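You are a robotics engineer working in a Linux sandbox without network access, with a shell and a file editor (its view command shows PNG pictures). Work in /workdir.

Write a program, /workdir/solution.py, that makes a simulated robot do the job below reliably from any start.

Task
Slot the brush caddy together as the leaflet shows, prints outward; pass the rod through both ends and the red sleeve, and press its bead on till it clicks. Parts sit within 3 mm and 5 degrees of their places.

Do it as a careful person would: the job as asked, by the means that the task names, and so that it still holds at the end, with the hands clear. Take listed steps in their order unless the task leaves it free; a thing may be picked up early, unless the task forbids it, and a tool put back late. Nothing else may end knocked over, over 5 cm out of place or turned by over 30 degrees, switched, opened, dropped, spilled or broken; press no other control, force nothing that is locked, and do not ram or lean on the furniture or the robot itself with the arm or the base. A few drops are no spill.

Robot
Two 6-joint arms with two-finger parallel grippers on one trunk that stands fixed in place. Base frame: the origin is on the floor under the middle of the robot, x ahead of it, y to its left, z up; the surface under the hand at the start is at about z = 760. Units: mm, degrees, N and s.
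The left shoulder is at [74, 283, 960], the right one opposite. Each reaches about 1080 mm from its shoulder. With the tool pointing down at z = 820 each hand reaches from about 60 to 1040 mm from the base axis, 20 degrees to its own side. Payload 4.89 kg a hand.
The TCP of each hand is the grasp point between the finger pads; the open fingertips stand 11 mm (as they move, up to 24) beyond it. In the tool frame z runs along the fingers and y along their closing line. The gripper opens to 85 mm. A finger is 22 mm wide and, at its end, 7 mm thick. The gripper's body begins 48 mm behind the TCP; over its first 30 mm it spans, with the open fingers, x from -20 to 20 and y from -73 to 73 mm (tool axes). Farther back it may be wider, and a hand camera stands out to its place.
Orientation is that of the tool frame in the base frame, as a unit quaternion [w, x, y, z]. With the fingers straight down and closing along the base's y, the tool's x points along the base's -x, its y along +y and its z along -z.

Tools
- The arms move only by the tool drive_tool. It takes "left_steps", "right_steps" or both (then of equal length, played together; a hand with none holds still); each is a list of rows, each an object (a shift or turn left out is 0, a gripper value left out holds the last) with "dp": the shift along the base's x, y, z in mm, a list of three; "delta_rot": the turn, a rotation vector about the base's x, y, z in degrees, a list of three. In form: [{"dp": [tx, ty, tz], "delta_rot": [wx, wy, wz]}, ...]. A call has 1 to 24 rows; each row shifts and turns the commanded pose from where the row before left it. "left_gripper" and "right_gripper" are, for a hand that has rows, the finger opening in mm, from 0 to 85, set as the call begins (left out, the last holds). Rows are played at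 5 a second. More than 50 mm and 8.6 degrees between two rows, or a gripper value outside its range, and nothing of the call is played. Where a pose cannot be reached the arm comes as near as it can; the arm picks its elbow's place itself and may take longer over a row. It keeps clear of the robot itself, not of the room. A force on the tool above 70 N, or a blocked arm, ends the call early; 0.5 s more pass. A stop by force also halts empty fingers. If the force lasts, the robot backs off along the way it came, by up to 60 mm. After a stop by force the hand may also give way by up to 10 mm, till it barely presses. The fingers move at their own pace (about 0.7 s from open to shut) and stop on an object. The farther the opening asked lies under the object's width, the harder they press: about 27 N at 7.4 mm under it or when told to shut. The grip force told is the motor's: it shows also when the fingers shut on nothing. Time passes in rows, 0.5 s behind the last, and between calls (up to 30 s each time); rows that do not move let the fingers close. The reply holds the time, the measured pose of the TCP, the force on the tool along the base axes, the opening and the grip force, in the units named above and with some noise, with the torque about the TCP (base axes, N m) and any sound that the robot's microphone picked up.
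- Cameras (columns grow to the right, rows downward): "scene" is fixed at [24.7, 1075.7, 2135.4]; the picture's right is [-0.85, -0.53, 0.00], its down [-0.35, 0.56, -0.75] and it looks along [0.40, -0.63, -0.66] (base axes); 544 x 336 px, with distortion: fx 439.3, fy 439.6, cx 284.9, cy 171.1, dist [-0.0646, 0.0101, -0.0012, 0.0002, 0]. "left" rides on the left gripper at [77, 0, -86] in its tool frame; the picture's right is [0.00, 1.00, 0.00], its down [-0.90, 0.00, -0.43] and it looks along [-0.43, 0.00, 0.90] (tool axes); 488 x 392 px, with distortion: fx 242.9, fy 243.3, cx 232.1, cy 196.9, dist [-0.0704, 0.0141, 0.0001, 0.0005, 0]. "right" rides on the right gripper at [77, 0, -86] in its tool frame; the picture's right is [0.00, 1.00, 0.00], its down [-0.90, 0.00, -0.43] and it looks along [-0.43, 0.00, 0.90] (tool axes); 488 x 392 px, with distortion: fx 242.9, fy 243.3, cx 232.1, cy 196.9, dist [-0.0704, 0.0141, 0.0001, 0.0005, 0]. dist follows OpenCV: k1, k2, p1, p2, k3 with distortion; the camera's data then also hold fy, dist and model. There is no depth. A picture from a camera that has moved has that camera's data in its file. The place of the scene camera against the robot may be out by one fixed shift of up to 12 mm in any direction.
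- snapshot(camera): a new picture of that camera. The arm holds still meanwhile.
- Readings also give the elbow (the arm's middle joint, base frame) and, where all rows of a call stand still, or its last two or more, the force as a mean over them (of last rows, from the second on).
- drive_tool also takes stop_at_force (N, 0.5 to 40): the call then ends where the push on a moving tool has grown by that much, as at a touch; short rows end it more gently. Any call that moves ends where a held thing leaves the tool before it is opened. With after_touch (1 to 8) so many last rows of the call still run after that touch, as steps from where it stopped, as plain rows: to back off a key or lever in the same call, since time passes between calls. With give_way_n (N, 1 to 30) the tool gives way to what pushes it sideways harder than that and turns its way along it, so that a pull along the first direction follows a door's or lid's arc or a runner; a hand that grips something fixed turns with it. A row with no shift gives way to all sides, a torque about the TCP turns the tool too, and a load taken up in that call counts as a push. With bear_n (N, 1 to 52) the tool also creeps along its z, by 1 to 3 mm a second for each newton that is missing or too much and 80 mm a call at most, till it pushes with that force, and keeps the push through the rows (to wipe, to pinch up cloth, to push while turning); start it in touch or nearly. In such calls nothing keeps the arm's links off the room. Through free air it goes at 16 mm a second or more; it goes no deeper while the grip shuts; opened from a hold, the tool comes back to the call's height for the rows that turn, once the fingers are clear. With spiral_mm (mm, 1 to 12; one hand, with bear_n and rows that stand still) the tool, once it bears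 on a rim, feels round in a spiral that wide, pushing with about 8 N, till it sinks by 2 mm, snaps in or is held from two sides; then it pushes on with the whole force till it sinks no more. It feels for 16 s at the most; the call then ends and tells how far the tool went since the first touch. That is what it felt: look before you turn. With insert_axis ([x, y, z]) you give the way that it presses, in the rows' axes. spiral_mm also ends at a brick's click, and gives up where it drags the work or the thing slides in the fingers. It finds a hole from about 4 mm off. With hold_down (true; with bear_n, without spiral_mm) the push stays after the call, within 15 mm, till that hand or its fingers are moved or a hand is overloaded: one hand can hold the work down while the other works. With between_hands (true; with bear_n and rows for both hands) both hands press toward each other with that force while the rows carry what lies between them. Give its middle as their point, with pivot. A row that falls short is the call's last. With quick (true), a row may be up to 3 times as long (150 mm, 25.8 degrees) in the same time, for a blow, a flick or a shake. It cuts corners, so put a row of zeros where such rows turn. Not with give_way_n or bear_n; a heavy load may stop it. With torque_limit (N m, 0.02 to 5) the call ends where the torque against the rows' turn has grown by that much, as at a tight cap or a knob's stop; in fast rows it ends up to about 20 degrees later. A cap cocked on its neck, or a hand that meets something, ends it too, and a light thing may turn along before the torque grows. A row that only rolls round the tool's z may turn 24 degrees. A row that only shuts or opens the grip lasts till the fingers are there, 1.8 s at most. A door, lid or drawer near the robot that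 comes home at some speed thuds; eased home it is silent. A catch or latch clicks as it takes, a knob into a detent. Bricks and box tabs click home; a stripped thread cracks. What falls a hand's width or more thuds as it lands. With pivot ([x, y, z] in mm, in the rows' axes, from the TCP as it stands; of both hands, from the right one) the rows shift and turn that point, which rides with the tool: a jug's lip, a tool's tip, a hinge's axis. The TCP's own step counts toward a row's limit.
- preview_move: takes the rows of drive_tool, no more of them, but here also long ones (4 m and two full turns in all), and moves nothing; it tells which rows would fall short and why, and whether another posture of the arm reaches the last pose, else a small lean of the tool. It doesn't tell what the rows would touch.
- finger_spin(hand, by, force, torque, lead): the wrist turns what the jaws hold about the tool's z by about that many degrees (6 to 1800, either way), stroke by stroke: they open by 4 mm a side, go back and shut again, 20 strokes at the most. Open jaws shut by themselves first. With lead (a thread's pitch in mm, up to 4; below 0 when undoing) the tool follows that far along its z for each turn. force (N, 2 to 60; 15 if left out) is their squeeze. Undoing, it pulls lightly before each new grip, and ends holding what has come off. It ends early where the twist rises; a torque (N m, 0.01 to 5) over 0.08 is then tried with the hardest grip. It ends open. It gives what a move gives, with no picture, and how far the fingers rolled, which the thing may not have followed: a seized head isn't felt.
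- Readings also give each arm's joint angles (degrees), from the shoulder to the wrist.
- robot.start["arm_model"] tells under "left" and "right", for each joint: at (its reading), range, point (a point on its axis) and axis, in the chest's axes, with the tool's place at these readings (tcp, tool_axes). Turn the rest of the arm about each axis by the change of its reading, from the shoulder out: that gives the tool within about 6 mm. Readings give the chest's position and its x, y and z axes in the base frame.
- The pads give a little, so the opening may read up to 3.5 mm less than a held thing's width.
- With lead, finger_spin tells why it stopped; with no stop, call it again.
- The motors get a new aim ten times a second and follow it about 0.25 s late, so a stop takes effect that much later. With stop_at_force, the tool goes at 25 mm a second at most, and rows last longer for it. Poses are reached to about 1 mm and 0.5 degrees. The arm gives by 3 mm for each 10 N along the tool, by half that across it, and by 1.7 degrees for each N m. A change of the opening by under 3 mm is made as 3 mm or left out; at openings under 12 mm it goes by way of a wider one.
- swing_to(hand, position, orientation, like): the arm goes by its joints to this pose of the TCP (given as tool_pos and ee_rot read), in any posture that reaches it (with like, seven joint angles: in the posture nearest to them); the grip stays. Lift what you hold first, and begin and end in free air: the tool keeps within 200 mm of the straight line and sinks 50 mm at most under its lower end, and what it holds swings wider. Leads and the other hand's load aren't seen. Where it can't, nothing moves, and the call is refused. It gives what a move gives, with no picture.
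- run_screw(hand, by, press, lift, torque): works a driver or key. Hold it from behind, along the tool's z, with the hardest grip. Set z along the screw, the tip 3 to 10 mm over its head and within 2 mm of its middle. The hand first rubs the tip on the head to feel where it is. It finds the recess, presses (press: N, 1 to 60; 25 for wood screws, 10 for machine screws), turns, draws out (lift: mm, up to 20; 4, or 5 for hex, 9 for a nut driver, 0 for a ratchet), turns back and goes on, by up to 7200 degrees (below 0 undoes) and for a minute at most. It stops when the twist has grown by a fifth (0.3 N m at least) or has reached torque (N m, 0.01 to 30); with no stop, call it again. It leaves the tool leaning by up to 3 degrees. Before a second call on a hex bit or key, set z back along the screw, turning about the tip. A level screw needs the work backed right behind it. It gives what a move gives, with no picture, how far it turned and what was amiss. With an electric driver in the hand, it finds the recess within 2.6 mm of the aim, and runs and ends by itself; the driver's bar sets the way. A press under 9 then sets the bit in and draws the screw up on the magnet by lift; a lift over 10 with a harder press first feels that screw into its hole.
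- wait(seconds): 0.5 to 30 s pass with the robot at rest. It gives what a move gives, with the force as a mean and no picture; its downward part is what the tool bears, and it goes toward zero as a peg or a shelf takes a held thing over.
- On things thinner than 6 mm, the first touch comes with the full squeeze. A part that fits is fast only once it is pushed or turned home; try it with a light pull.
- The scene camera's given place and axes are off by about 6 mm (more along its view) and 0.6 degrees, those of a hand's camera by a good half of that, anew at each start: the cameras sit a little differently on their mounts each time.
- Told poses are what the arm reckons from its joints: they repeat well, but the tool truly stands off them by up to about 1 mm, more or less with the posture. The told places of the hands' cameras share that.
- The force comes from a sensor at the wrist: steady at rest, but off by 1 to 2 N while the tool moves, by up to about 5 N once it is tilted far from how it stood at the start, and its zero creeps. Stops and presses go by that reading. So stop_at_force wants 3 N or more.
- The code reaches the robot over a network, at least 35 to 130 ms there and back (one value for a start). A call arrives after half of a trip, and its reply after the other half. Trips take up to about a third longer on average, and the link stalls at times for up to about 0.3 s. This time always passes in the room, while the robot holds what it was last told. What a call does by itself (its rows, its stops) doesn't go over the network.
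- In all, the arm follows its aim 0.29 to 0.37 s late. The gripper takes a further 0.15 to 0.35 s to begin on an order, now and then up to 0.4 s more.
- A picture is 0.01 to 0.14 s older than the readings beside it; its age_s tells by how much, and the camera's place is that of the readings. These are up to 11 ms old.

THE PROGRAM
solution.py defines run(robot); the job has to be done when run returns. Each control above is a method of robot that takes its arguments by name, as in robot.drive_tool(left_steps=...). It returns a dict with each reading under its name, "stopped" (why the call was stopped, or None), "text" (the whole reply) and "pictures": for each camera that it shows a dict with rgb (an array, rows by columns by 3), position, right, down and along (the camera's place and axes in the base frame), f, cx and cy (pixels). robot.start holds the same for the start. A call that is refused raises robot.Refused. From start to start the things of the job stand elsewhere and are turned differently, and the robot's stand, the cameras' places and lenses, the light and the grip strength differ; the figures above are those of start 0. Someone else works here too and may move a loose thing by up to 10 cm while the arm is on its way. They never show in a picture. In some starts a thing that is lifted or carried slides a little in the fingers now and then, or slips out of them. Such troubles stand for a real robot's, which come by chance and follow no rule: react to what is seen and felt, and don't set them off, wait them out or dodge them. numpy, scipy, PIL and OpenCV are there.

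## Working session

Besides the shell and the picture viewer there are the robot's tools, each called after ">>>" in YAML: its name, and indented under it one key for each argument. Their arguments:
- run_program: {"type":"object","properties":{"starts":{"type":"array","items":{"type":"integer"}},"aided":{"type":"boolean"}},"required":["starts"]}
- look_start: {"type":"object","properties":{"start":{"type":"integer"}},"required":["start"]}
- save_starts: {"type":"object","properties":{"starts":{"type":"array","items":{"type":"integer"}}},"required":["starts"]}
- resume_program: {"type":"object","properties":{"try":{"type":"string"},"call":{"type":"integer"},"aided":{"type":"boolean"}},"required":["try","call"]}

Start 0 reads:
time: 0.0
left_tool_pos: [623.5, 341.8, 1049.0]
left_ee_rot: [0.0, 0.0, 1.0, 0.0]
left_wrist_force: [0.0, 0.0, 0.0]
left_moment: [0.0, 0.0, 0.0]
left_finger_gap: 85.1
left_finger_force: 0.0
left_joint angles: [-5.7, 9.6, 0.0, 93.4, 103.0, 90.0, -5.7]
left_elbow: [131.1, 420.1, 1379.2]
right_tool_pos: [528.1, -188.1, 1120.3]
right_ee_rot: [0.0, 0.0, 1.0, 0.001]
right_wrist_force: [0.0, 0.0, 0.0]
right_moment: [0.0, 0.0, 0.0]
right_finger_gap: 85.1
right_finger_force: 0.1
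right_joint angles: [11.5, 1.8, 0.0, 91.5, 93.4, 90.0, 11.5]
right_elbow: [72.2, -410.9, 1384.9]
chest position: [0.1, -0.0, 960.1]
chest axes: [[1.0, -0.0002, 0.0], [0.0002, 1.0, 0.0], [0.0, 0.0, 1.0]]
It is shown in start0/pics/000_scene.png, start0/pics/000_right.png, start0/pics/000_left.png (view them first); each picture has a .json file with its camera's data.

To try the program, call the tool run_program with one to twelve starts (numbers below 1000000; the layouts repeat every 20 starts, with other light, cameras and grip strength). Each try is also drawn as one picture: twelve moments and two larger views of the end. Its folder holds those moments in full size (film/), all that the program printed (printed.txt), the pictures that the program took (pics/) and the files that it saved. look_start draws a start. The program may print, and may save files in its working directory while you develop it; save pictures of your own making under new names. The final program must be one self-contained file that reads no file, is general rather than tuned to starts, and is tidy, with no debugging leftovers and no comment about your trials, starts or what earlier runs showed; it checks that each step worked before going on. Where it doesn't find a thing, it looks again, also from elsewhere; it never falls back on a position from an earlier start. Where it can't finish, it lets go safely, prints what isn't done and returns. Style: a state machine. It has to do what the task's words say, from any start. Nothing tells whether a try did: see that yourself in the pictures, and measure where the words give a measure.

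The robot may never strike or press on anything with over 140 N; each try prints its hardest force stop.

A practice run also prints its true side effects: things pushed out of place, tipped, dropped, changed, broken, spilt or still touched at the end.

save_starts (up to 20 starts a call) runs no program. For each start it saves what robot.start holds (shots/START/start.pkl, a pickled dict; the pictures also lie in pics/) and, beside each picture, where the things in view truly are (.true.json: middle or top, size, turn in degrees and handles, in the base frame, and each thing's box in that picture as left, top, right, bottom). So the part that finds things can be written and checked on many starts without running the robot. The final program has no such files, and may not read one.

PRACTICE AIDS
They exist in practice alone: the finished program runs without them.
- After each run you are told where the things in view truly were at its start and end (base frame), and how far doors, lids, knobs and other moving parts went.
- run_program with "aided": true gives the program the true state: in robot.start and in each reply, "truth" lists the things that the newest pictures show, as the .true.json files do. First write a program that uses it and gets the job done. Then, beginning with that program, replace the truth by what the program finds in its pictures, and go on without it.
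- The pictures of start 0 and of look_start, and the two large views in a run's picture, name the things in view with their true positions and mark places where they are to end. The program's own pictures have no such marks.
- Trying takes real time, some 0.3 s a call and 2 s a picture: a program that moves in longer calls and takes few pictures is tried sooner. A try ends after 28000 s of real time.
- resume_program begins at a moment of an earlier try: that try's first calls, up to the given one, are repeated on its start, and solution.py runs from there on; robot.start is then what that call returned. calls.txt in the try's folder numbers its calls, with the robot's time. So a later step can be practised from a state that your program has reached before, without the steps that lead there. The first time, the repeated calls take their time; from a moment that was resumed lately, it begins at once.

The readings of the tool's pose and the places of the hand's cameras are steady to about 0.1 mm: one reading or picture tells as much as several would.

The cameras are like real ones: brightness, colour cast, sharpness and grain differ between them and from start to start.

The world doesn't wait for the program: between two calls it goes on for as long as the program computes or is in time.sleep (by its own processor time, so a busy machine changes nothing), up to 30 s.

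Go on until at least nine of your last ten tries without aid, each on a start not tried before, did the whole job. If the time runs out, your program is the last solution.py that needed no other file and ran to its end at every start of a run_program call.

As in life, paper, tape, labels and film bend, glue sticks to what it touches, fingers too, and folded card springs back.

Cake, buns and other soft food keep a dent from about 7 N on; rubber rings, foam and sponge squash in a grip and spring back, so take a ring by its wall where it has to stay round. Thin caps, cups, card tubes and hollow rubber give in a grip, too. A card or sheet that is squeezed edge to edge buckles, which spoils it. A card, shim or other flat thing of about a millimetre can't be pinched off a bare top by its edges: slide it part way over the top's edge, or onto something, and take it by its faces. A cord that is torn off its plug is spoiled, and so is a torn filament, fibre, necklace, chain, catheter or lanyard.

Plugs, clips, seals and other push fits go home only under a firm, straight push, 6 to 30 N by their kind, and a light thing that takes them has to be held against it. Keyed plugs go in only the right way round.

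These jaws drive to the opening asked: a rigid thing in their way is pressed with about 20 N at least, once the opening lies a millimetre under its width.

```bash
cd /workdir; ls -laR . | head -50; cat start0/pics/*.json; nproc; python3 -V
```

```text
.:
total 16
drwxr-xr-x  4 agent agent 4096 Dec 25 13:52 .
drwxr-xr-x 22 root  root  4096 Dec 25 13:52 ..
drwxr-xr-x  2 agent agent 4096 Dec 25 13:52 pics
drwxr-xr-x  3 agent agent 4096 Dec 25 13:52 start0

./pics:
total 8
drwxr-xr-x 2 agent agent 4096 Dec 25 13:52 .
drwxr-xr-x 4 agent agent 4096 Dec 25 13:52 ..

./start0:
total 12
drwxr-xr-x 3 agent agent 4096 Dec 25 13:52 .
drwxr-xr-x 4 agent agent 4096 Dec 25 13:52 ..
drwxr-xr-x 2 agent agent 4096 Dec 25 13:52 pics

./start0/pics:
total 888
drwxr-xr-x 2 agent agent   4096 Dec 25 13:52 .
drwxr-xr-x 3 agent agent   4096 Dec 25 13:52 ..
-rw-r--r-- 1 agent agent    272 Jan  1  1970 000_left.json
-rw-r--r-- 1 agent agent 282677 Jan  1  1970 000_left.png
-rw-r--r-- 1 agent agent    273 Jan  1  1970 000_right.json
-rw-r--r-- 1 agent agent 301495 Jan  1  1970 000_right.png
-rw-r--r-- 1 agent agent    275 Jan  1  1970 000_scene.json
-rw-r--r-- 1 agent agent 298431 Jan  1  1970 000_scene.png
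{"position": [547.7, 341.3, 1135.6], "right": [0.001, 1.0, -0.0005], "down": [0.9029, -0.0007, 0.4298], "along": [0.4298, -0.0009, -0.9029], "f": 242.9, "cx": 232.1, "cy": 196.9, "fy": 243.3, "dist": [-0.0704, 0.0141, 0.0001, 0.0005, 0], "model": "radial", "age_s": 0.065}{"position": [451.6, -188.0, 1206.5], "right": [0.0017, 1.0, 0.0003], "down": [0.9026, -0.0017, 0.4306], "along": [0.4306, -0.0004, -0.9026], "f": 242.9, "cx": 232.1, "cy": 196.9, "fy": 243.3, "dist": [-0.0704, 0.0141, 0.0001, 0.0005, 0], "model": "radial", "age_s": 0.073}{"position": [24.7, 1075.7, 2135.4], "right": [-0.8461, -0.5331, 0.0], "down": [-0.3537, 0.5613, -0.7482], "along": [0.3989, -0.633, -0.6634], "f": 439.3, "cx": 284.9, "cy": 171.1, "fy": 439.6, "dist": [-0.0646, 0.0101, -0.0012, 0.0002, 0], "model": "radial", "age_s": 0.067}2
Python 3.13.15
```

View /workdir/start0/pics/000_scene.png

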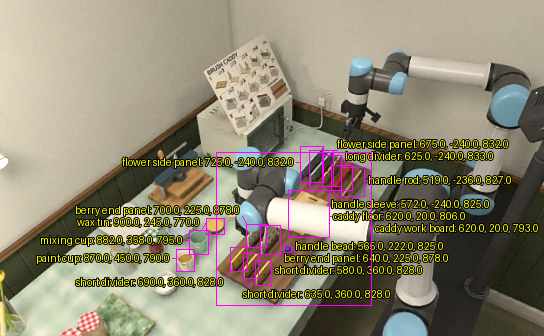

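View /workdir/start0/pics/000_right.png

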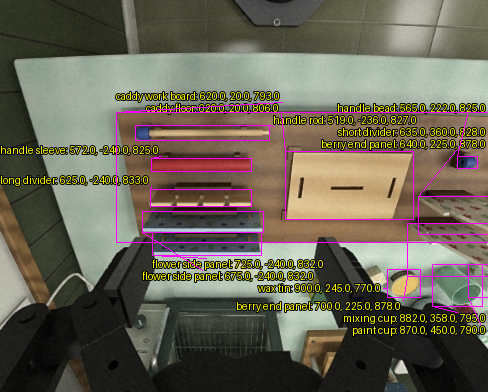

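View /workdir/start0/pics/000_left.png

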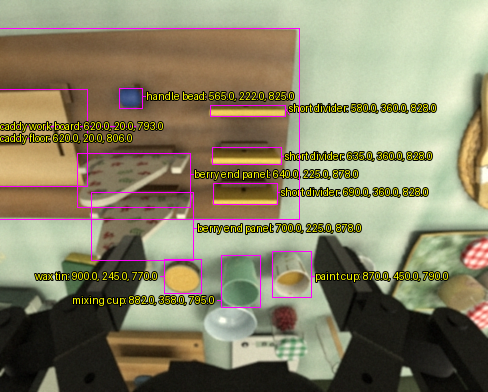

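>>> save_starts:
  starts: [0,1,2,3,4,5,6,7,8,9,10,11,12,13,14,15,16,17,18,19]

```text
shots/0: start.pkl, pics/000_scene.true.json, pics/000_right.true.json, pics/000_left.true.json
shots/1: start.pkl, pics/000_scene.true.json, pics/000_right.true.json, pics/000_left.true.json
shots/2: start.pkl, pics/000_scene.true.json, pics/000_right.true.json, pics/000_left.true.json
shots/3: start.pkl, pics/000_scene.true.json, pics/000_right.true.json, pics/000_left.true.json
shots/4: start.pkl, pics/000_scene.true.json, pics/000_right.true.json, pics/000_left.true.json
shots/5: start.pkl, pics/000_scene.true.json, pics/000_right.true.json, pics/000_left.true.json
shots/6: start.pkl, pics/000_scene.true.json, pics/000_right.true.json, pics/000_left.true.json
shots/7: start.pkl, pics/000_scene.true.json, pics/000_right.true.json, pics/000_left.true.json
shots/8: start.pkl, pics/000_scene.true.json, pics/000_right.true.json, pics/000_left.true.json
shots/9: start.pkl, pics/000_scene.true.json, pics/000_right.true.json, pics/000_left.true.json
shots/10: start.pkl, pics/000_scene.true.json, pics/000_right.true.json, pics/000_left.true.json
shots/11: start.pkl, pics/000_scene.true.json, pics/000_right.true.json, pics/000_left.true.json
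shots/12: start.pkl, pics/000_scene.true.json, pics/000_right.true.json, pics/000_left.true.json
shots/13: start.pkl, pics/000_scene.true.json, pics/000_right.true.json, pics/000_left.true.json
shots/14: start.pkl, pics/000_scene.true.json, pics/000_right.true.json, pics/000_left.true.json
shots/15: start.pkl, pics/000_scene.true.json, pics/000_right.true.json, pics/000_left.true.json
shots/16: start.pkl, pics/000_scene.true.json, pics/000_right.true.json, pics/000_left.true.json
shots/17: start.pkl, pics/000_scene.true.json, pics/000_right.true.json, pics/000_left.true.json
shots/18: start.pkl, pics/000_scene.true.json, pics/000_right.true.json, pics/000_left.true.json
shots/19: start.pkl, pics/000_scene.true.json, pics/000_right.true.json, pics/000_left.true.json
```

```bash
cd /workdir; ls shots/0/pics; cat shots/0/pics/000_scene.true.json; echo; python3 -c "
import pickle
d=pickle.load(open('shots/0/start.pkl','rb'))
for k,v in d.items():
    if k=='pictures':
        for c,p in v.items(): print(c,{a:(b if a!='rgb' else b.shape) for a,b in p.items()})
    else: print(k,v)
"; pip list 2>/dev/null
```

```text
000_left.json
000_left.png
000_left.true.json
000_right.json
000_right.png
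000_right.true.json
000_scene.json
000_scene.png
000_scene.true.json
{"time_s": 0.0, "things": [{"name": "berry end panel", "centre": [700.0, 225.0, 878.0], "size": [120.0, 6.0, 156.0], "yaw": -90.0, "tilt": 0, "foot_top_z": [800.0, 956.0], "box": [246, 224, 266, 247]}, {"name": "berry end panel", "centre": [640.0, 225.0, 878.0], "size": [120.0, 6.0, 156.0], "yaw": -90.0, "tilt": 0, "foot_top_z": [800.0, 956.0], "box": [260, 225, 280, 254]}, {"name": "long divider", "centre": [625.0, -240.0, 833.0], "size": [162.0, 6.0, 67.0], "yaw": -90.0, "tilt": 0, "foot_top_z": [800.0, 867.0], "box": [322, 155, 341, 186]}, {"name": "flower side panel", "centre": [725.0, -240.0, 832.0], "size": [204.0, 6.0, 64.0], "yaw": -90.0, "tilt": 0, "foot_top_z": [800.0, 864.0], "box": [300, 146, 323, 182]}, {"name": "flower side panel", "centre": [675.0, -240.0, 832.0], "size": [204.0, 6.0, 64.0], "yaw": -90.0, "tilt": 0, "foot_top_z": [800.0, 864.0], "box": [309, 150, 333, 186]}, {"name": "short divider", "centre": [690.0, 360.0, 828.0], "size": [82.0, 6.0, 56.0], "yaw": -90.0, "tilt": 0, "foot_top_z": [800.0, 856.0], "box": [230, 247, 247, 271]}, {"name": "short divider", "centre": [635.0, 360.0, 828.0], "size": [82.0, 6.0, 56.0], "yaw": -90.0, "tilt": 0, "foot_top_z": [800.0, 856.0], "box": [243, 253, 258, 278]}, {"name": "short divider", "centre": [580.0, 360.0, 828.0], "size": [82.0, 6.0, 56.0], "yaw": -90.0, "tilt": 0, "foot_top_z": [800.0, 856.0], "box": [255, 260, 271, 285]}, {"name": "handle sleeve", "centre": [572.0, -240.0, 825.0], "size": [22.0, 22.0, 161.0], "yaw": 5.0, "tilt": 90, "foot_top_z": [814.0, 836.0], "box": [331, 165, 352, 190]}, {"name": "handle rod", "centre": [519.0, -236.0, 827.0], "size": [22.0, 22.0, 209.0], "yaw": 180.0, "tilt": 90, "foot_top_z": [814.0, 840.0], "box":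 [341, 167, 364, 196]}, {"name": "handle bead", "centre": [565.0, 222.0, 825.0], "size": [22.0, 22.0, 22.0], "yaw": 91.0, "tilt": 90, "foot_top_z": [814.0, 836.0], "box": [284, 245, 291, 252]}, {"name": "mixing cup", "centre": [882.0, 358.0, 795.0], "size": [68.0, 66.0, 70.0], "yaw": -90.0, "tilt": 0, "foot_top_z": [760.0, 830.0], "box": [189, 230, 208, 254]}, {"name": "paint cup", "centre": [870.0, 450.0, 790.0], "size": [64.0, 62.0, 60.0], "yaw": -90.0, "tilt": 0, "foot_top_z": [760.0, 820.0], "box": [176, 249, 194, 271]}, {"name": "caddy floor", "centre": [620.0, 20.0, 806.0], "size": [210.0, 130.0, 12.0], "yaw": -90.0, "tilt": 0, "foot_top_z": [800.0, 812.0], "box": [288, 190, 329, 237]}, {"name": "caddy work board", "centre": [620.0, 20.0, 793.0], "size": [800.0, 260.0, 66.0], "yaw": -90.0, "tilt": 0, "foot_top_z": [760.0, 826.0], "box": [216, 152, 371, 305]}, {"name": "wax tin", "centre": [900.0, 245.0, 770.0], "size": [72.0, 72.0, 20.0], "yaw": -90.0, "tilt": 0, "foot_top_z": [760.0, 780.0], "box": [206, 218, 224, 234]}]}
stopped None
text time: 0.0
left_tool_pos: [623.5, 341.8, 1049.0]
left_ee_rot: [0.0, 0.0, 1.0, 0.0]
left_wrist_force: [0.0, 0.0, 0.0]
left_moment: [0.0, 0.0, 0.0]
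left_finger_gap: 85.1
left_finger_force: 0.0
left_joint angles: [-5.7, 9.6, 0.0, 93.4, 103.0, 90.0, -5.7]
left_elbow: [131.1, 420.1, 1379.2]
right_tool_pos: [528.1, -188.1, 1120.3]
right_ee_rot: [0.0, 0.0, 1.0, 0.001]
right_wrist_force: [0.0, 0.0, 0.0]
right_moment: [0.0, 0.0, 0.0]
right_finger_gap: 85.1
right_finger_force: 0.1
right_joint angles: [11.5, 1.8, 0.0, 91.5, 93.4, 90.0, 11.5]
right_elbow: [72.2, -410.9, 1384.9]
chest position: [0.1, -0.0, 960.1]
chest axes: [[1.0, -0.0002, 0.0], [0.0002, 1.0, 0.0], [0.0, 0.0, 1.0]]
time 0.0
left_tool_pos [623.5, 341.8, 1049.0]
left_ee_rot [0.0, 0.0, 1.0, 0.0]
left_wrist_force [0.0, 0.0, 0.0]
left_moment [0.0, 0.0, 0.0]
left_finger_gap 85.1
left_finger_force 0.0
left_joint angles [-5.7, 9.6, 0.0, 93.4, 103.0, 90.0, -5.7]
left_elbow [131.1, 420.1, 1379.2]
right_tool_pos [528.1, -188.1, 1120.3]
right_ee_rot [0.0, 0.0, 1.0, 0.001]
right_wrist_force [0.0, 0.0, 0.0]
right_moment [0.0, 0.0, 0.0]
right_finger_gap 85.1
right_finger_force 0.1
right_joint angles [11.5, 1.8, 0.0, 91.5, 93.4, 90.0, 11.5]
right_elbow [72.2, -410.9, 1384.9]
chest position [0.1, -0.0, 960.1]
chest axes [[1.0, -0.0002, 0.0], [0.0002, 1.0, 0.0], [0.0, 0.0, 1.0]]
scene {'position': array([  24.7, 1075.7, 2135.4]), 'right': array([-0.8461, -0.5331,  0.    ]), 'down': array([-0.3537,  0.5613, -0.7482]), 'along': array([ 0.3989, -0.633 , -0.6634]), 'f': 439.3, 'cx': 284.9, 'cy': 171.1, 'fy': 439.6, 'dist': array([-0.0646,  0.0101, -0.0012,  0.0002,  0.    ]), 'model': 'radial', 'age_s': 0.067, 'rgb': (336, 544, 3)}
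right {'position': array([ 451.6, -188. , 1206.5]), 'right': array([1.7e-03, 1.0e+00, 3.0e-04]), 'down': array([ 0.9026, -0.0017,  0.4306]), 'along': array([ 4.306e-01, -4.000e-04, -9.026e-01]), 'f': 242.9, 'cx': 232.1, 'cy': 196.9, 'fy': 243.3, 'dist': array([-0.0704,  0.0141,  0.0001,  0.0005,  0.    ]), 'model': 'radial', 'age_s': 0.073, 'rgb': (392, 488, 3)}
left {'position': array([ 547.7,  341.3, 1135.6]), 'right': array([ 1.e-03,  1.e+00, -5.e-04]), 'down': array([ 9.029e-01, -7.000e-04,  4.298e-01]), 'along': array([ 4.298e-01, -9.000e-04, -9.029e-01]), 'f': 242.9, 'cx': 232.1, 'cy': 196.9, 'fy': 243.3, 'dist': array([-0.0704,  0.0141,  0.0001,  0.0005,  0.    ]), 'model': 'radial', 'age_s': 0.065, 'rgb': (392, 488, 3)}
arm_model {'left': {'at': [-5.74, 9.57, 0.0, 93.42, 103.0, 90.02, -5.73], 'range': [[-170.0, 170.0], [-95.0, 112.0], [0.0, 0.0], [2.0, 164.0], [-66.0, 273.0], [-170.0, 170.0], [-175.0, 175.0]], 'point': [[60.0, 420.0, 0.0], [73.8, 282.7, 0.0], [73.8, 282.7, 0.0], [131.0, 420.1, 419.1], [511.1, 458.3, 331.0], [523.8, 332.0, 331.0], [623.3, 342.0, 231.0]], 'axis': [[0.0, 0.0, -1.0], [-0.1, 0.995, 0.0], [0.0, 0.0, 0.0], [-0.1, 0.995, 0.0], [0.1, -0.995, 0.0], [0.995, 0.1, 0.0002], [-0.0002, -0.0003, 1.0]], 'slides': [False, False, False, False, False, False, False], 'tcp': [623.3, 342.0, 88.9], 'tool_axes': [[-1.0, -0.0002, -0.0002], [-0.0002, 1.0, 0.0003], [0.0002, 0.0003, -1.0]]}, 'right': {'at': [11.48, 1.79, 0.0, 91.52, 93.36, 89.95, 11.51], 'range': [[-170.0, 170.0], [-95.0, 112.0], [0.0, 0.0], [2.0, 164.0], [-66.0, 273.0], [-170.0, 170.0], [-175.0, 175.0]], 'point': [[60.0, -420.0, 0.0], [32.5, -284.8, 0.0], [32.5, -284.8, 0.0], [71.6, -410.5, 424.8], [455.1, -332.6, 402.2], [429.9, -208.1, 402.2], [527.9, -188.1, 302.3]], 'axis': [[0.0, 0.0, 1.0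], [-0.1991, 0.98, 0.0], [0.0, 0.0, 0.0], [-0.1991, 0.98, 0.0], [0.1991, -0.98, 0.0], [-0.98, -0.1991, -0.0009], [0.0007, 0.001, -1.0]], 'slides': [False, False, False, False, False, False, False], 'tcp': [528.0, -188.0, 160.2], 'tool_axes': [[-1.0, 0.0005, -0.0007], [0.0005, 1.0, 0.001], [0.0007, 0.001, -1.0]]}}
```

```bash
cd /workdir; cat > show_true.py <<'E'
import json,sys,pickle
for s in range(20):
    d=pickle.load(open(f'shots/{s}/start.pkl','rb'))
    print('==',s,d['left_tool_pos'],d['right_tool_pos'],d['left_ee_rot'],d['right_ee_rot'],d['chest position'],d['chest axes'][0])
    T={}
    for c in ['scene','left','right']:
        for t in json.load(open(f'shots/{s}/pics/000_{c}.true.json'))['things']:
            T[(t['name'],tuple(t['centre']))]=t
    for k in sorted(T):
        t=T[k]
        if t['name'] in('mixing cup','paint cup','wax tin'): continue
        print('  ',t['name'],t['centre'],t['size'],t['yaw'],t['tilt'])
E
python3 show_true.py | head -150
```

```text
== 0 [623.5, 341.8, 1049.0] [528.1, -188.1, 1120.3] [0.0, 0.0, 1.0, 0.0] [0.0, 0.0, 1.0, 0.001] [0.1, -0.0, 960.1] [1.0, -0.0002, 0.0]
   berry end panel [640.0, 225.0, 878.0] [120.0, 6.0, 156.0] -90.0 0
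   berry end panel [700.0, 225.0, 878.0] [120.0, 6.0, 156.0] -90.0 0
   caddy floor [620.0, 20.0, 806.0] [210.0, 130.0, 12.0] -90.0 0
   caddy work board [620.0, 20.0, 793.0] [800.0, 260.0, 66.0] -90.0 0
   flower side panel [675.0, -240.0, 832.0] [204.0, 6.0, 64.0] -90.0 0
   flower side panel [725.0, -240.0, 832.0] [204.0, 6.0, 64.0] -90.0 0
   handle bead [565.0, 222.0, 825.0] [22.0, 22.0, 22.0] 91.0 90
   handle rod [519.0, -236.0, 827.0] [22.0, 22.0, 209.0] 180.0 90
   handle sleeve [572.0, -240.0, 825.0] [22.0, 22.0, 161.0] 5.0 90
   long divider [625.0, -240.0, 833.0] [162.0, 6.0, 67.0] -90.0 0
   short divider [580.0, 360.0, 828.0] [82.0, 6.0, 56.0] -90.0 0
   short divider [635.0, 360.0, 828.0] [82.0, 6.0, 56.0] -90.0 0
   short divider [690.0, 360.0, 828.0] [82.0, 6.0, 56.0] -90.0 0
== 1 [684.7, 339.5, 1049.3] [607.7, -251.0, 1069.4] [0.0, 0.0, 1.0, 0.0] [0.0, 0.0, 1.0, 0.0] [0.0, 0.1, 960.0] [1.0, -0.0002, 0.0]
   bead bowl [850.0, 340.0, 783.0] [110.0, 107.0, 46.0] -90.0 0
   bead jar lid [870.0, 460.0, 847.0] [64.0, 64.0, 10.0] -90.0 0
   berry end panel [550.0, 225.0, 878.0] [120.0, 6.0, 156.0] -90.0 0Traceback (most recent call last):
  File "/workdir/show_true.py", line 12, in <module>
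    print('  ',t['name'],t['centre'],t['size'],t['yaw'],t['tilt'])
                                     ~^^^^^^^^
KeyError: 'size'
```

```bash
cd /workdir; python3 -c "
from PIL import Image
for c in ['scene','left','right']:
    im=Image.open(f'shots/0/pics/000_{c}.png'); im.resize((im.width*3,im.height*3),Image.LANCZOS).save(f'/tmp/{c}.png')
"
```

```text
(no output)
```

View /tmp/scene.png

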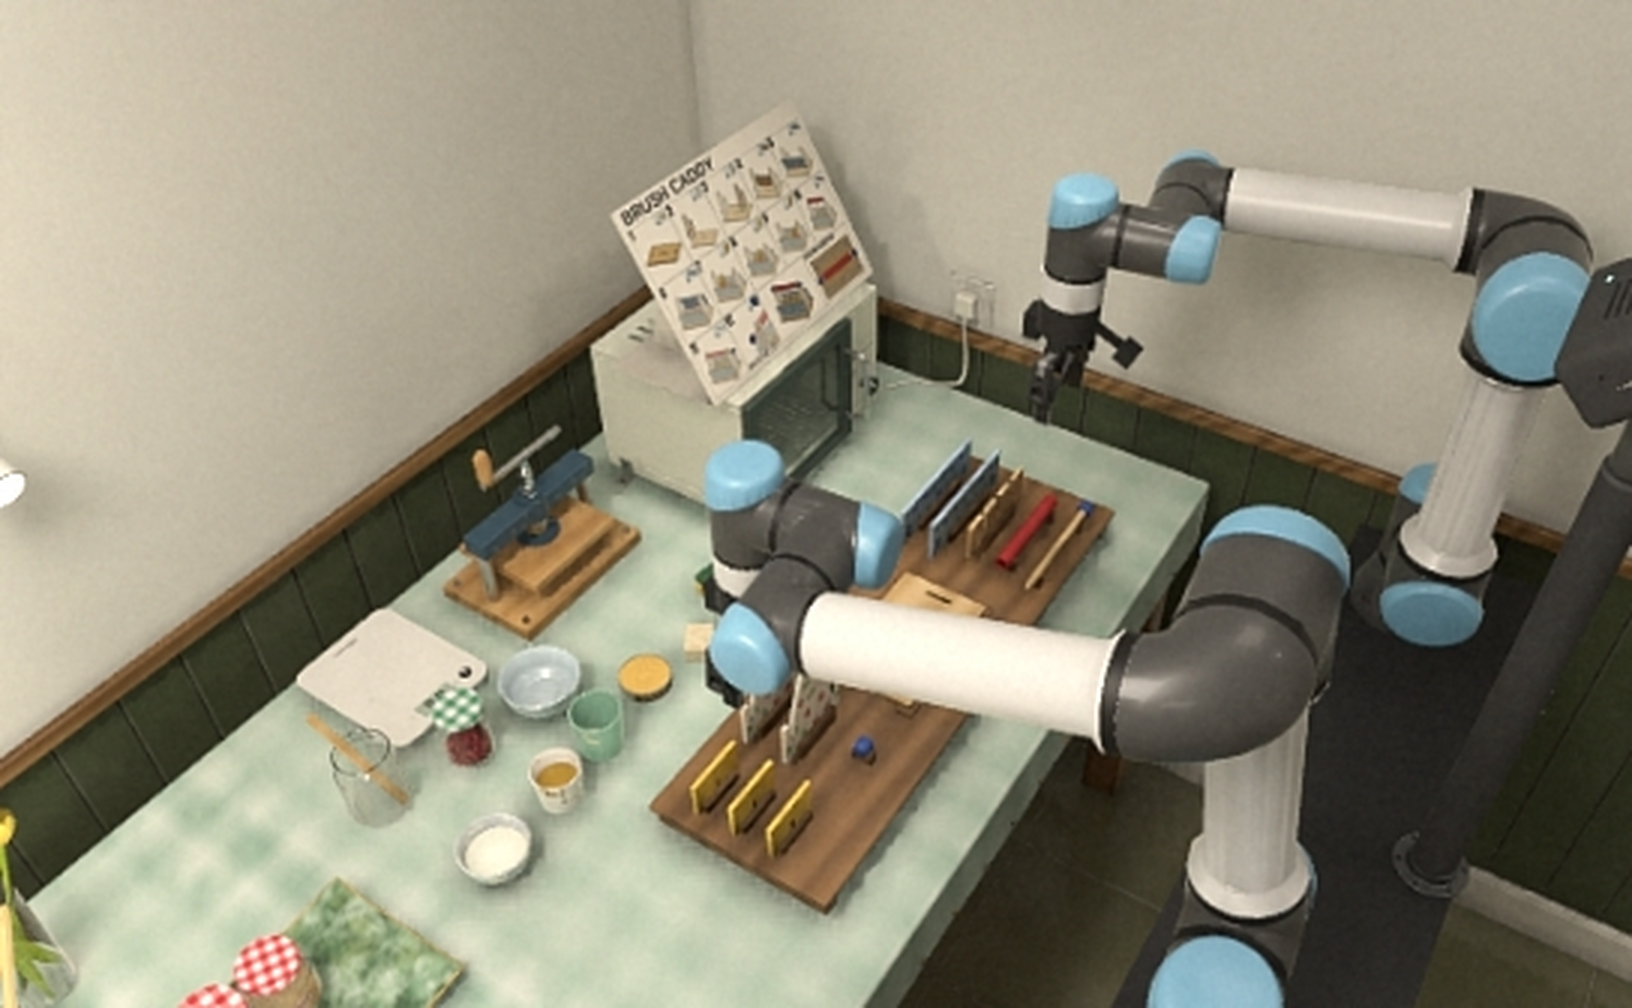

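View /tmp/right.png

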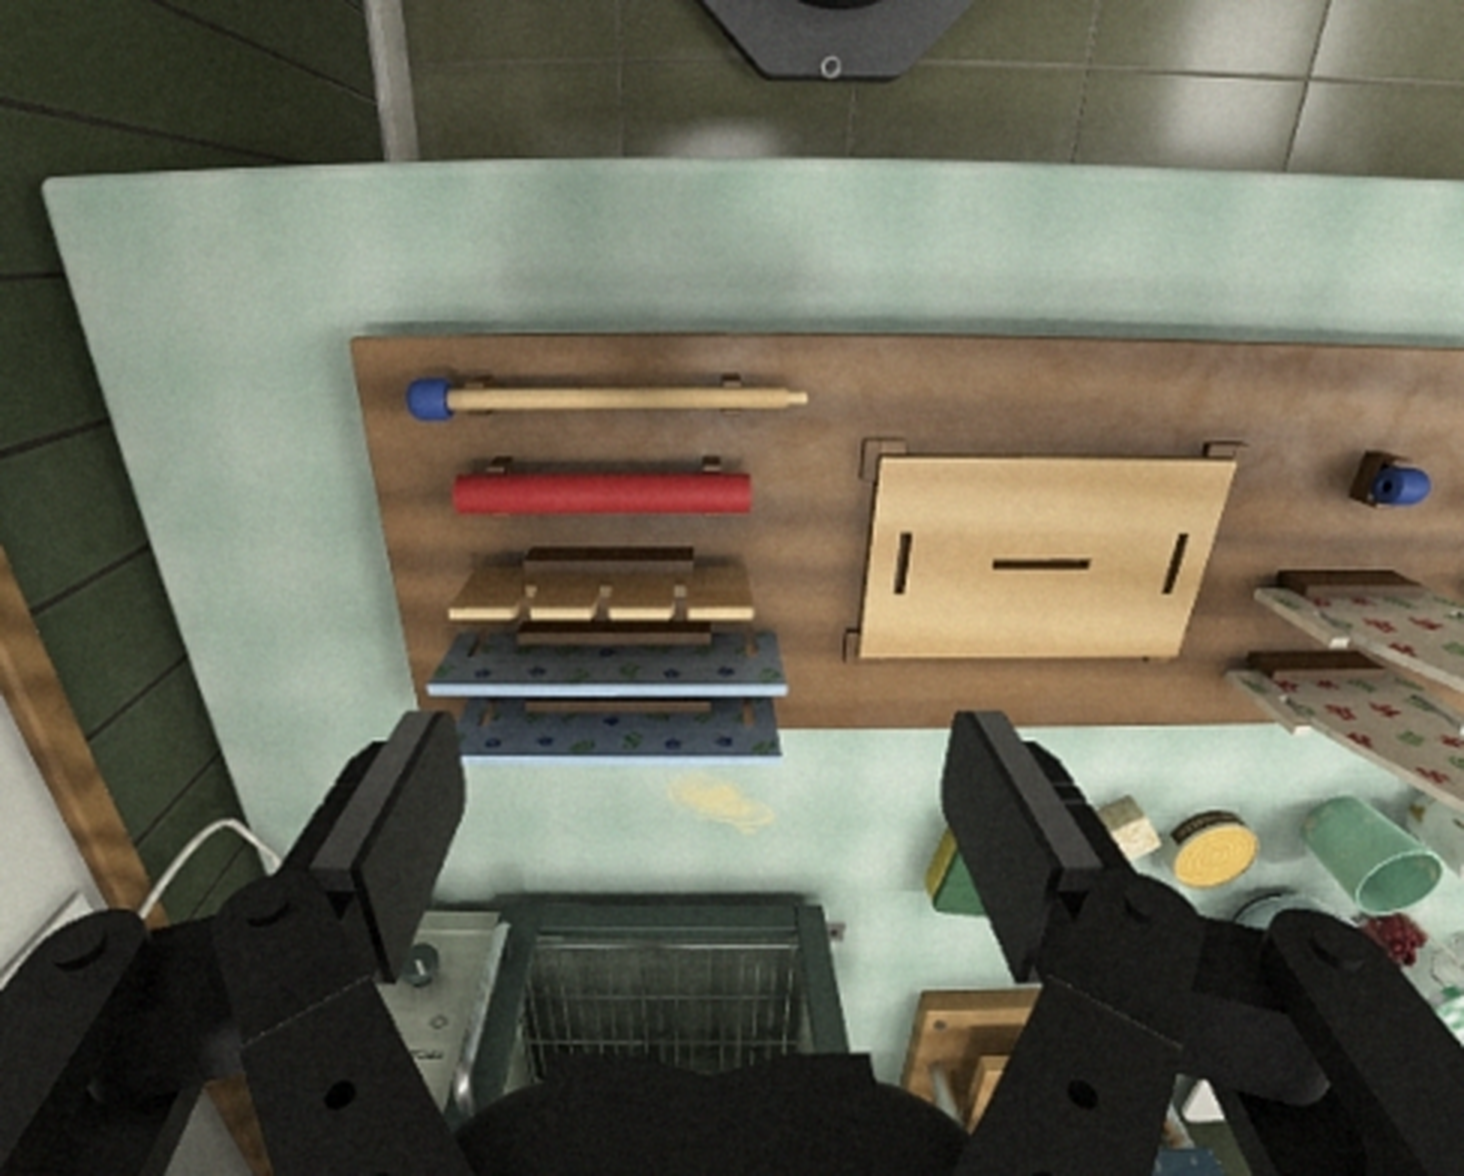

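View /tmp/left.png

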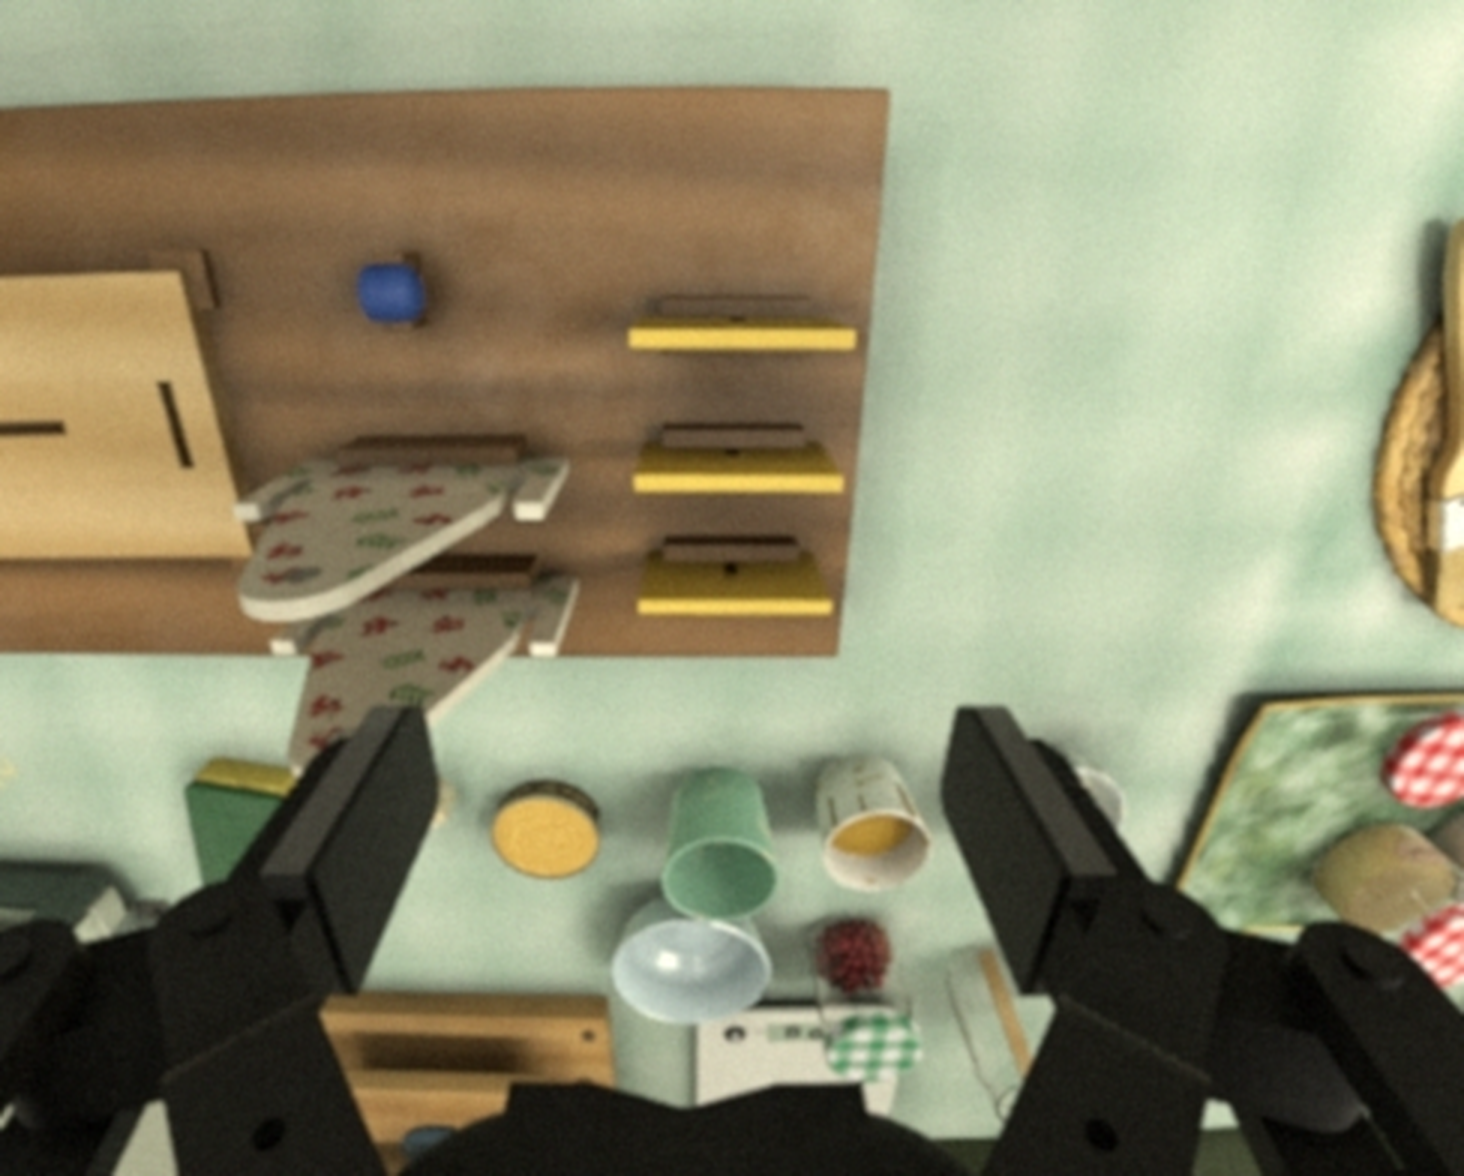

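```bash
cd /workdir; cat > show_true.py <<'E'
import json,sys,pickle
K=('panel','divider','handle','caddy')
for s in range(20):
    d=pickle.load(open(f'shots/{s}/start.pkl','rb'))
    print('==',s,d['left_tool_pos'],d['right_tool_pos'],d['chest position'])
    T={}
    for c in ['scene','left','right']:
        for t in json.load(open(f'shots/{s}/pics/000_{c}.true.json'))['things']:
            if 'centre' in t: T[(t['name'],tuple(t['centre']))]=t
    out=[]
    for k in sorted(T):
        t=T[k]
        if not any(w in t['name'] for w in K): continue
        n=''.join(w[:3] for w in t['name'].split())
        out.append(f"{n}({t['centre'][0]:.0f},{t['centre'][1]:.0f},{t['centre'][2]:.0f};{t['yaw']:.0f})"+(str(t['size']) if s in(1,7) else ''))
    print('  ',' '.join(out))
E
python3 show_true.py
```

```text
== 0 [623.5, 341.8, 1049.0] [528.1, -188.1, 1120.3] [0.1, -0.0, 960.1]
   berendpan(640,225,878;-90) berendpan(700,225,878;-90) cadflo(620,20,806;-90) cadworboa(620,20,793;-90) flosidpan(675,-240,832;-90) flosidpan(725,-240,832;-90) hanbea(565,222,825;91) hanrod(519,-236,827;180) hansle(572,-240,825;5) londiv(625,-240,833;-90) shodiv(580,360,828;-90) shodiv(635,360,828;-90) shodiv(690,360,828;-90)
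== 1 [684.7, 339.5, 1049.3] [607.7, -251.0, 1069.4] [0.0, 0.1, 960.0]
   berendpan(550,225,878;-90)[120.0, 6.0, 156.0] flosidpan(525,-240,832;-90)[204.0, 6.0, 64.0] flosidpan(575,-240,832;-90)[204.0, 6.0, 64.0] hanrod(369,-236,827;180)[22.0, 22.0, 209.0] hansle(422,-240,825;5)[22.0, 22.0, 161.0] londiv(475,-240,833;-90)[162.0, 6.0, 67.0] shodiv(430,360,828;-90)[82.0, 6.0, 56.0] shodiv(485,360,828;-90)[82.0, 6.0, 56.0] shodiv(540,360,828;-90)[82.0, 6.0, 56.0]
== 2 [652.7, 285.8, 1106.8] [659.5, -407.7, 1050.9] [-0.2, 0.1, 960.1]
   berendpan(590,175,878;-90) berendpan(650,175,878;-90) flosidpan(625,-290,832;-90) flosidpan(675,-290,832;-90) hanbea(515,172,825;91) hanrod(469,-286,827;-180) hansle(522,-290,825;5) londiv(575,-290,833;-90) shodiv(530,310,828;-90) shodiv(585,310,828;-90) shodiv(640,310,828;-90)
== 3 [549.6, 297.4, 1108.8] [550.9, -235.3, 1042.3] [-0.1, -0.0, 960.0]
   berendpan(590,225,878;-90) berendpan(650,225,878;-90) cadflo(570,20,806;-90) cadworboa(570,20,793;-90) flosidpan(625,-240,832;-90) flosidpan(675,-240,832;-90) hanbea(515,222,825;91) hanrod(469,-236,827;180) hansle(522,-240,825;5) londiv(575,-240,833;-90) shodiv(530,360,828;-90) shodiv(585,360,828;-90) shodiv(640,360,828;-90)
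== 4 [556.4, 260.0, 1090.2] [587.5, -211.8, 1114.6] [-0.0, 0.1, 959.8]
   berendpan(490,225,878;-90) berendpan(550,225,878;-90) flosidpan(525,-240,832;-90) flosidpan(575,-240,832;-90) hanbea(415,222,825;91) hanrod(369,-236,827;180) hansle(422,-240,825;5) londiv(475,-240,833;-90) shodiv(430,360,828;-90) shodiv(485,360,828;-90) shodiv(540,360,828;-90)
== 5 [521.0, 206.9, 1095.3] [491.4, -270.8, 1134.6] [-0.3, 0.1, 960.0]
   berendpan(540,175,878;-90) berendpan(600,175,878;-90) cadflo(520,-30,806;-90) cadworboa(520,-30,793;-90) flosidpan(575,-290,832;-90) flosidpan(625,-290,832;-90) hanbea(465,172,825;91) hanrod(419,-286,827;180) hansle(472,-290,825;5) londiv(525,-290,833;-90) shodiv(480,310,828;-90) shodiv(535,310,828;-90) shodiv(590,310,828;-90)
== 6 [543.4, 135.5, 1113.0] [505.6, -241.8, 1038.4] [0.0, -0.1, 959.9]
   berendpan(590,125,878;-90) berendpan(650,125,878;-90) cadflo(570,-80,806;-90) cadworboa(570,-80,793;-90) flosidpan(625,-340,832;-90) flosidpan(675,-340,832;-90) hanbea(515,122,825;91) hanrod(469,-336,827;180) hansle(522,-340,825;5) londiv(575,-340,833;-90) shodiv(530,260,828;-90) shodiv(585,260,828;-90) shodiv(640,260,828;-90)
== 7 [499.6, 254.6, 1138.6] [504.4, -245.2, 1120.6] [0.1, -0.0, 960.0]
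   berendpan(540,225,878;-90)[120.0, 6.0, 156.0] berendpan(600,225,878;-90)[120.0, 6.0, 156.0] cadflo(520,20,806;-90)[210.0, 130.0, 12.0] cadworboa(520,20,793;-90)[800.0, 260.0, 66.0] flosidpan(575,-240,832;-90)[204.0, 6.0, 64.0] flosidpan(625,-240,832;-90)[204.0, 6.0, 64.0] hanbea(465,222,825;91)[22.0, 22.0, 22.0] hanrod(419,-236,827;180)[22.0, 22.0, 209.0] hansle(472,-240,825;5)[22.0, 22.0, 161.0] londiv(525,-240,833;-90)[162.0, 6.0, 67.0] shodiv(480,360,828;-90)[82.0, 6.0, 56.0] shodiv(535,360,828;-90)[82.0, 6.0, 56.0] shodiv(590,360,828;-90)[82.0, 6.0, 56.0]
== 8 [519.1, 210.6, 1143.1] [518.5, -211.3, 1098.8] [-0.0, -0.1, 960.0]
   berendpan(490,175,878;-90) berendpan(550,175,878;-90) cadflo(470,-30,806;-90) cadworboa(470,-30,793;-90) flosidpan(525,-290,832;-90) flosidpan(575,-290,832;-90) hanbea(415,172,825;91) hanrod(369,-286,827;180) hansle(422,-290,825;5) londiv(475,-290,833;-90) shodiv(430,310,828;-90) shodiv(485,310,828;-90) shodiv(540,310,828;-90)
== 9 [686.6, 367.7, 1062.9] [631.0, -288.6, 1100.7] [0.0, -0.0, 959.9]
   berendpan(440,225,878;-90) berendpan(500,225,878;-90) flosidpan(475,-240,832;-90) flosidpan(525,-240,832;-90) hanbea(365,222,825;91) hanrod(319,-236,827;180) hansle(372,-240,825;5) londiv(425,-240,833;-90) shodiv(380,360,828;-90) shodiv(435,360,828;-90) shodiv(490,360,828;-90)
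== 10 [468.5, 73.2, 1130.7] [611.7, -408.4, 1065.1] [-0.1, -0.1, 959.9]
   berendpan(540,125,878;-90) berendpan(600,125,878;-90) cadflo(520,-80,806;-90) flosidpan(575,-340,832;-90) flosidpan(625,-340,832;-90) hanbea(465,122,825;91) hanrod(419,-336,827;-180) hansle(472,-340,825;5) londiv(525,-340,833;-90) shodiv(480,260,828;-90) shodiv(535,260,828;-90) shodiv(590,260,828;-90)
== 11 [593.5, 229.3, 1057.0] [541.9, -257.7, 1046.4] [0.1, 0.1, 959.9]
   berendpan(490,225,878;-90) berendpan(550,225,878;-90) cadflo(470,20,806;-90) flosidpan(525,-240,832;-90) flosidpan(575,-240,832;-90) hanbea(415,222,825;91) hanrod(369,-236,827;180) hansle(422,-240,825;5) londiv(475,-240,833;-90) shodiv(430,360,828;-90) shodiv(485,360,828;-90) shodiv(540,360,828;-90)
== 12 [543.0, 139.2, 1105.1] [613.4, -324.5, 1064.4] [-0.1, 0.1, 960.1]
   berendpan(490,125,878;-90) berendpan(550,125,878;-90) cadflo(470,-80,806;-90) cadworboa(470,-80,793;-90) flosidpan(525,-340,832;-90) flosidpan(575,-340,832;-90) hanbea(415,122,825;91) hanrod(369,-336,827;180) hansle(422,-340,825;5) londiv(475,-340,833;-90) shodiv(430,260,828;-90) shodiv(485,260,828;-90) shodiv(540,260,828;-90)
== 13 [540.4, 148.6, 1139.1] [602.5, -429.4, 1062.5] [0.0, 0.0, 959.9]
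   berendpan(440,125,878;-90) berendpan(500,125,878;-90) flosidpan(475,-340,832;-90) flosidpan(525,-340,832;-90) hanbea(365,122,825;91) hanrod(319,-336,827;-180) hansle(372,-340,825;5) londiv(425,-340,833;-90) shodiv(380,260,828;-90) shodiv(435,260,828;-90) shodiv(490,260,828;-90)
== 14 [616.4, 333.2, 1092.4] [613.5, -288.6, 1103.9] [-0.1, -0.1, 959.9]
   berendpan(440,225,878;-90) berendpan(500,225,878;-90) flosidpan(475,-240,832;-90) flosidpan(525,-240,832;-90) hanbea(365,222,825;91) hanrod(319,-236,827;180) hansle(372,-240,825;5) londiv(425,-240,833;-90) shodiv(380,360,828;-90) shodiv(435,360,828;-90) shodiv(490,360,828;-90)
== 15 [527.6, 190.3, 1088.3] [638.5, -410.1, 1087.4] [-0.0, 0.0, 960.1]
   berendpan(490,175,878;-90) berendpan(550,175,878;-90) cadflo(470,-30,806;-90) flosidpan(525,-290,832;-90) flosidpan(575,-290,832;-90) hanbea(415,172,825;91) hansle(422,-290,825;5) londiv(475,-290,833;-90) shodiv(430,310,828;-90) shodiv(485,310,828;-90) shodiv(540,310,828;-90)
== 16 [553.1, 225.4, 1117.0] [587.9, -300.3, 1088.0] [-0.1, 0.1, 960.0]
   berendpan(590,175,878;-90) berendpan(650,175,878;-90) cadflo(570,-30,806;-90) cadworboa(570,-30,793;-90) flosidpan(625,-290,832;-90) flosidpan(675,-290,832;-90) hanbea(515,172,825;91) hanrod(469,-286,827;180) hansle(522,-290,825;5) londiv(575,-290,833;-90) shodiv(530,310,828;-90) shodiv(585,310,828;-90) shodiv(640,310,828;-90)
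== 17 [554.7, 79.2, 1108.0] [499.8, -416.7, 1049.0] [0.0, -0.0, 960.0]
   berendpan(640,75,878;-90) berendpan(700,75,878;-90) cadflo(620,-130,806;-90) cadworboa(620,-130,793;-90) flosidpan(675,-390,832;-90) flosidpan(725,-390,832;-90) hanbea(565,72,825;91) hanrod(519,-386,827;-180) hansle(572,-390,825;5) londiv(625,-390,833;-90) shodiv(580,210,828;-90) shodiv(635,210,828;-90) shodiv(690,210,828;-90)
== 18 [639.5, 351.6, 1124.6] [597.8, -229.5, 1144.8] [-0.2, -0.1, 959.8]
   berendpan(490,225,878;-90) berendpan(550,225,878;-90) flosidpan(525,-240,832;-90) flosidpan(575,-240,832;-90) hanrod(369,-236,827;180) hansle(422,-240,825;5) londiv(475,-240,833;-90) shodiv(430,360,828;-90) shodiv(485,360,828;-90) shodiv(540,360,828;-90)
== 19 [528.5, 186.2, 1061.5] [638.5, -425.5, 1091.3] [0.3, -0.1, 960.1]
   berendpan(540,125,878;-90) berendpan(600,125,878;-90) cadflo(520,-80,806;-90) flosidpan(575,-340,832;-90) flosidpan(625,-340,832;-90) hanbea(465,122,825;91) hanrod(419,-336,827;-180) hansle(472,-340,825;5) londiv(525,-340,833;-90) shodiv(480,260,828;-90) shodiv(535,260,828;-90) shodiv(590,260,828;-90)
```

```bash
cd /workdir; python3 -c "
from PIL import Image
W=Image.new('RGB',(544*4,336*5))
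for s in range(20):
    W.paste(Image.open(f'shots/{s}/pics/000_scene.png').resize((544,336)),((s%4)*544,(s//4)*336))
W.save('/tmp/a.png')
"
```

```text
(no output)
```

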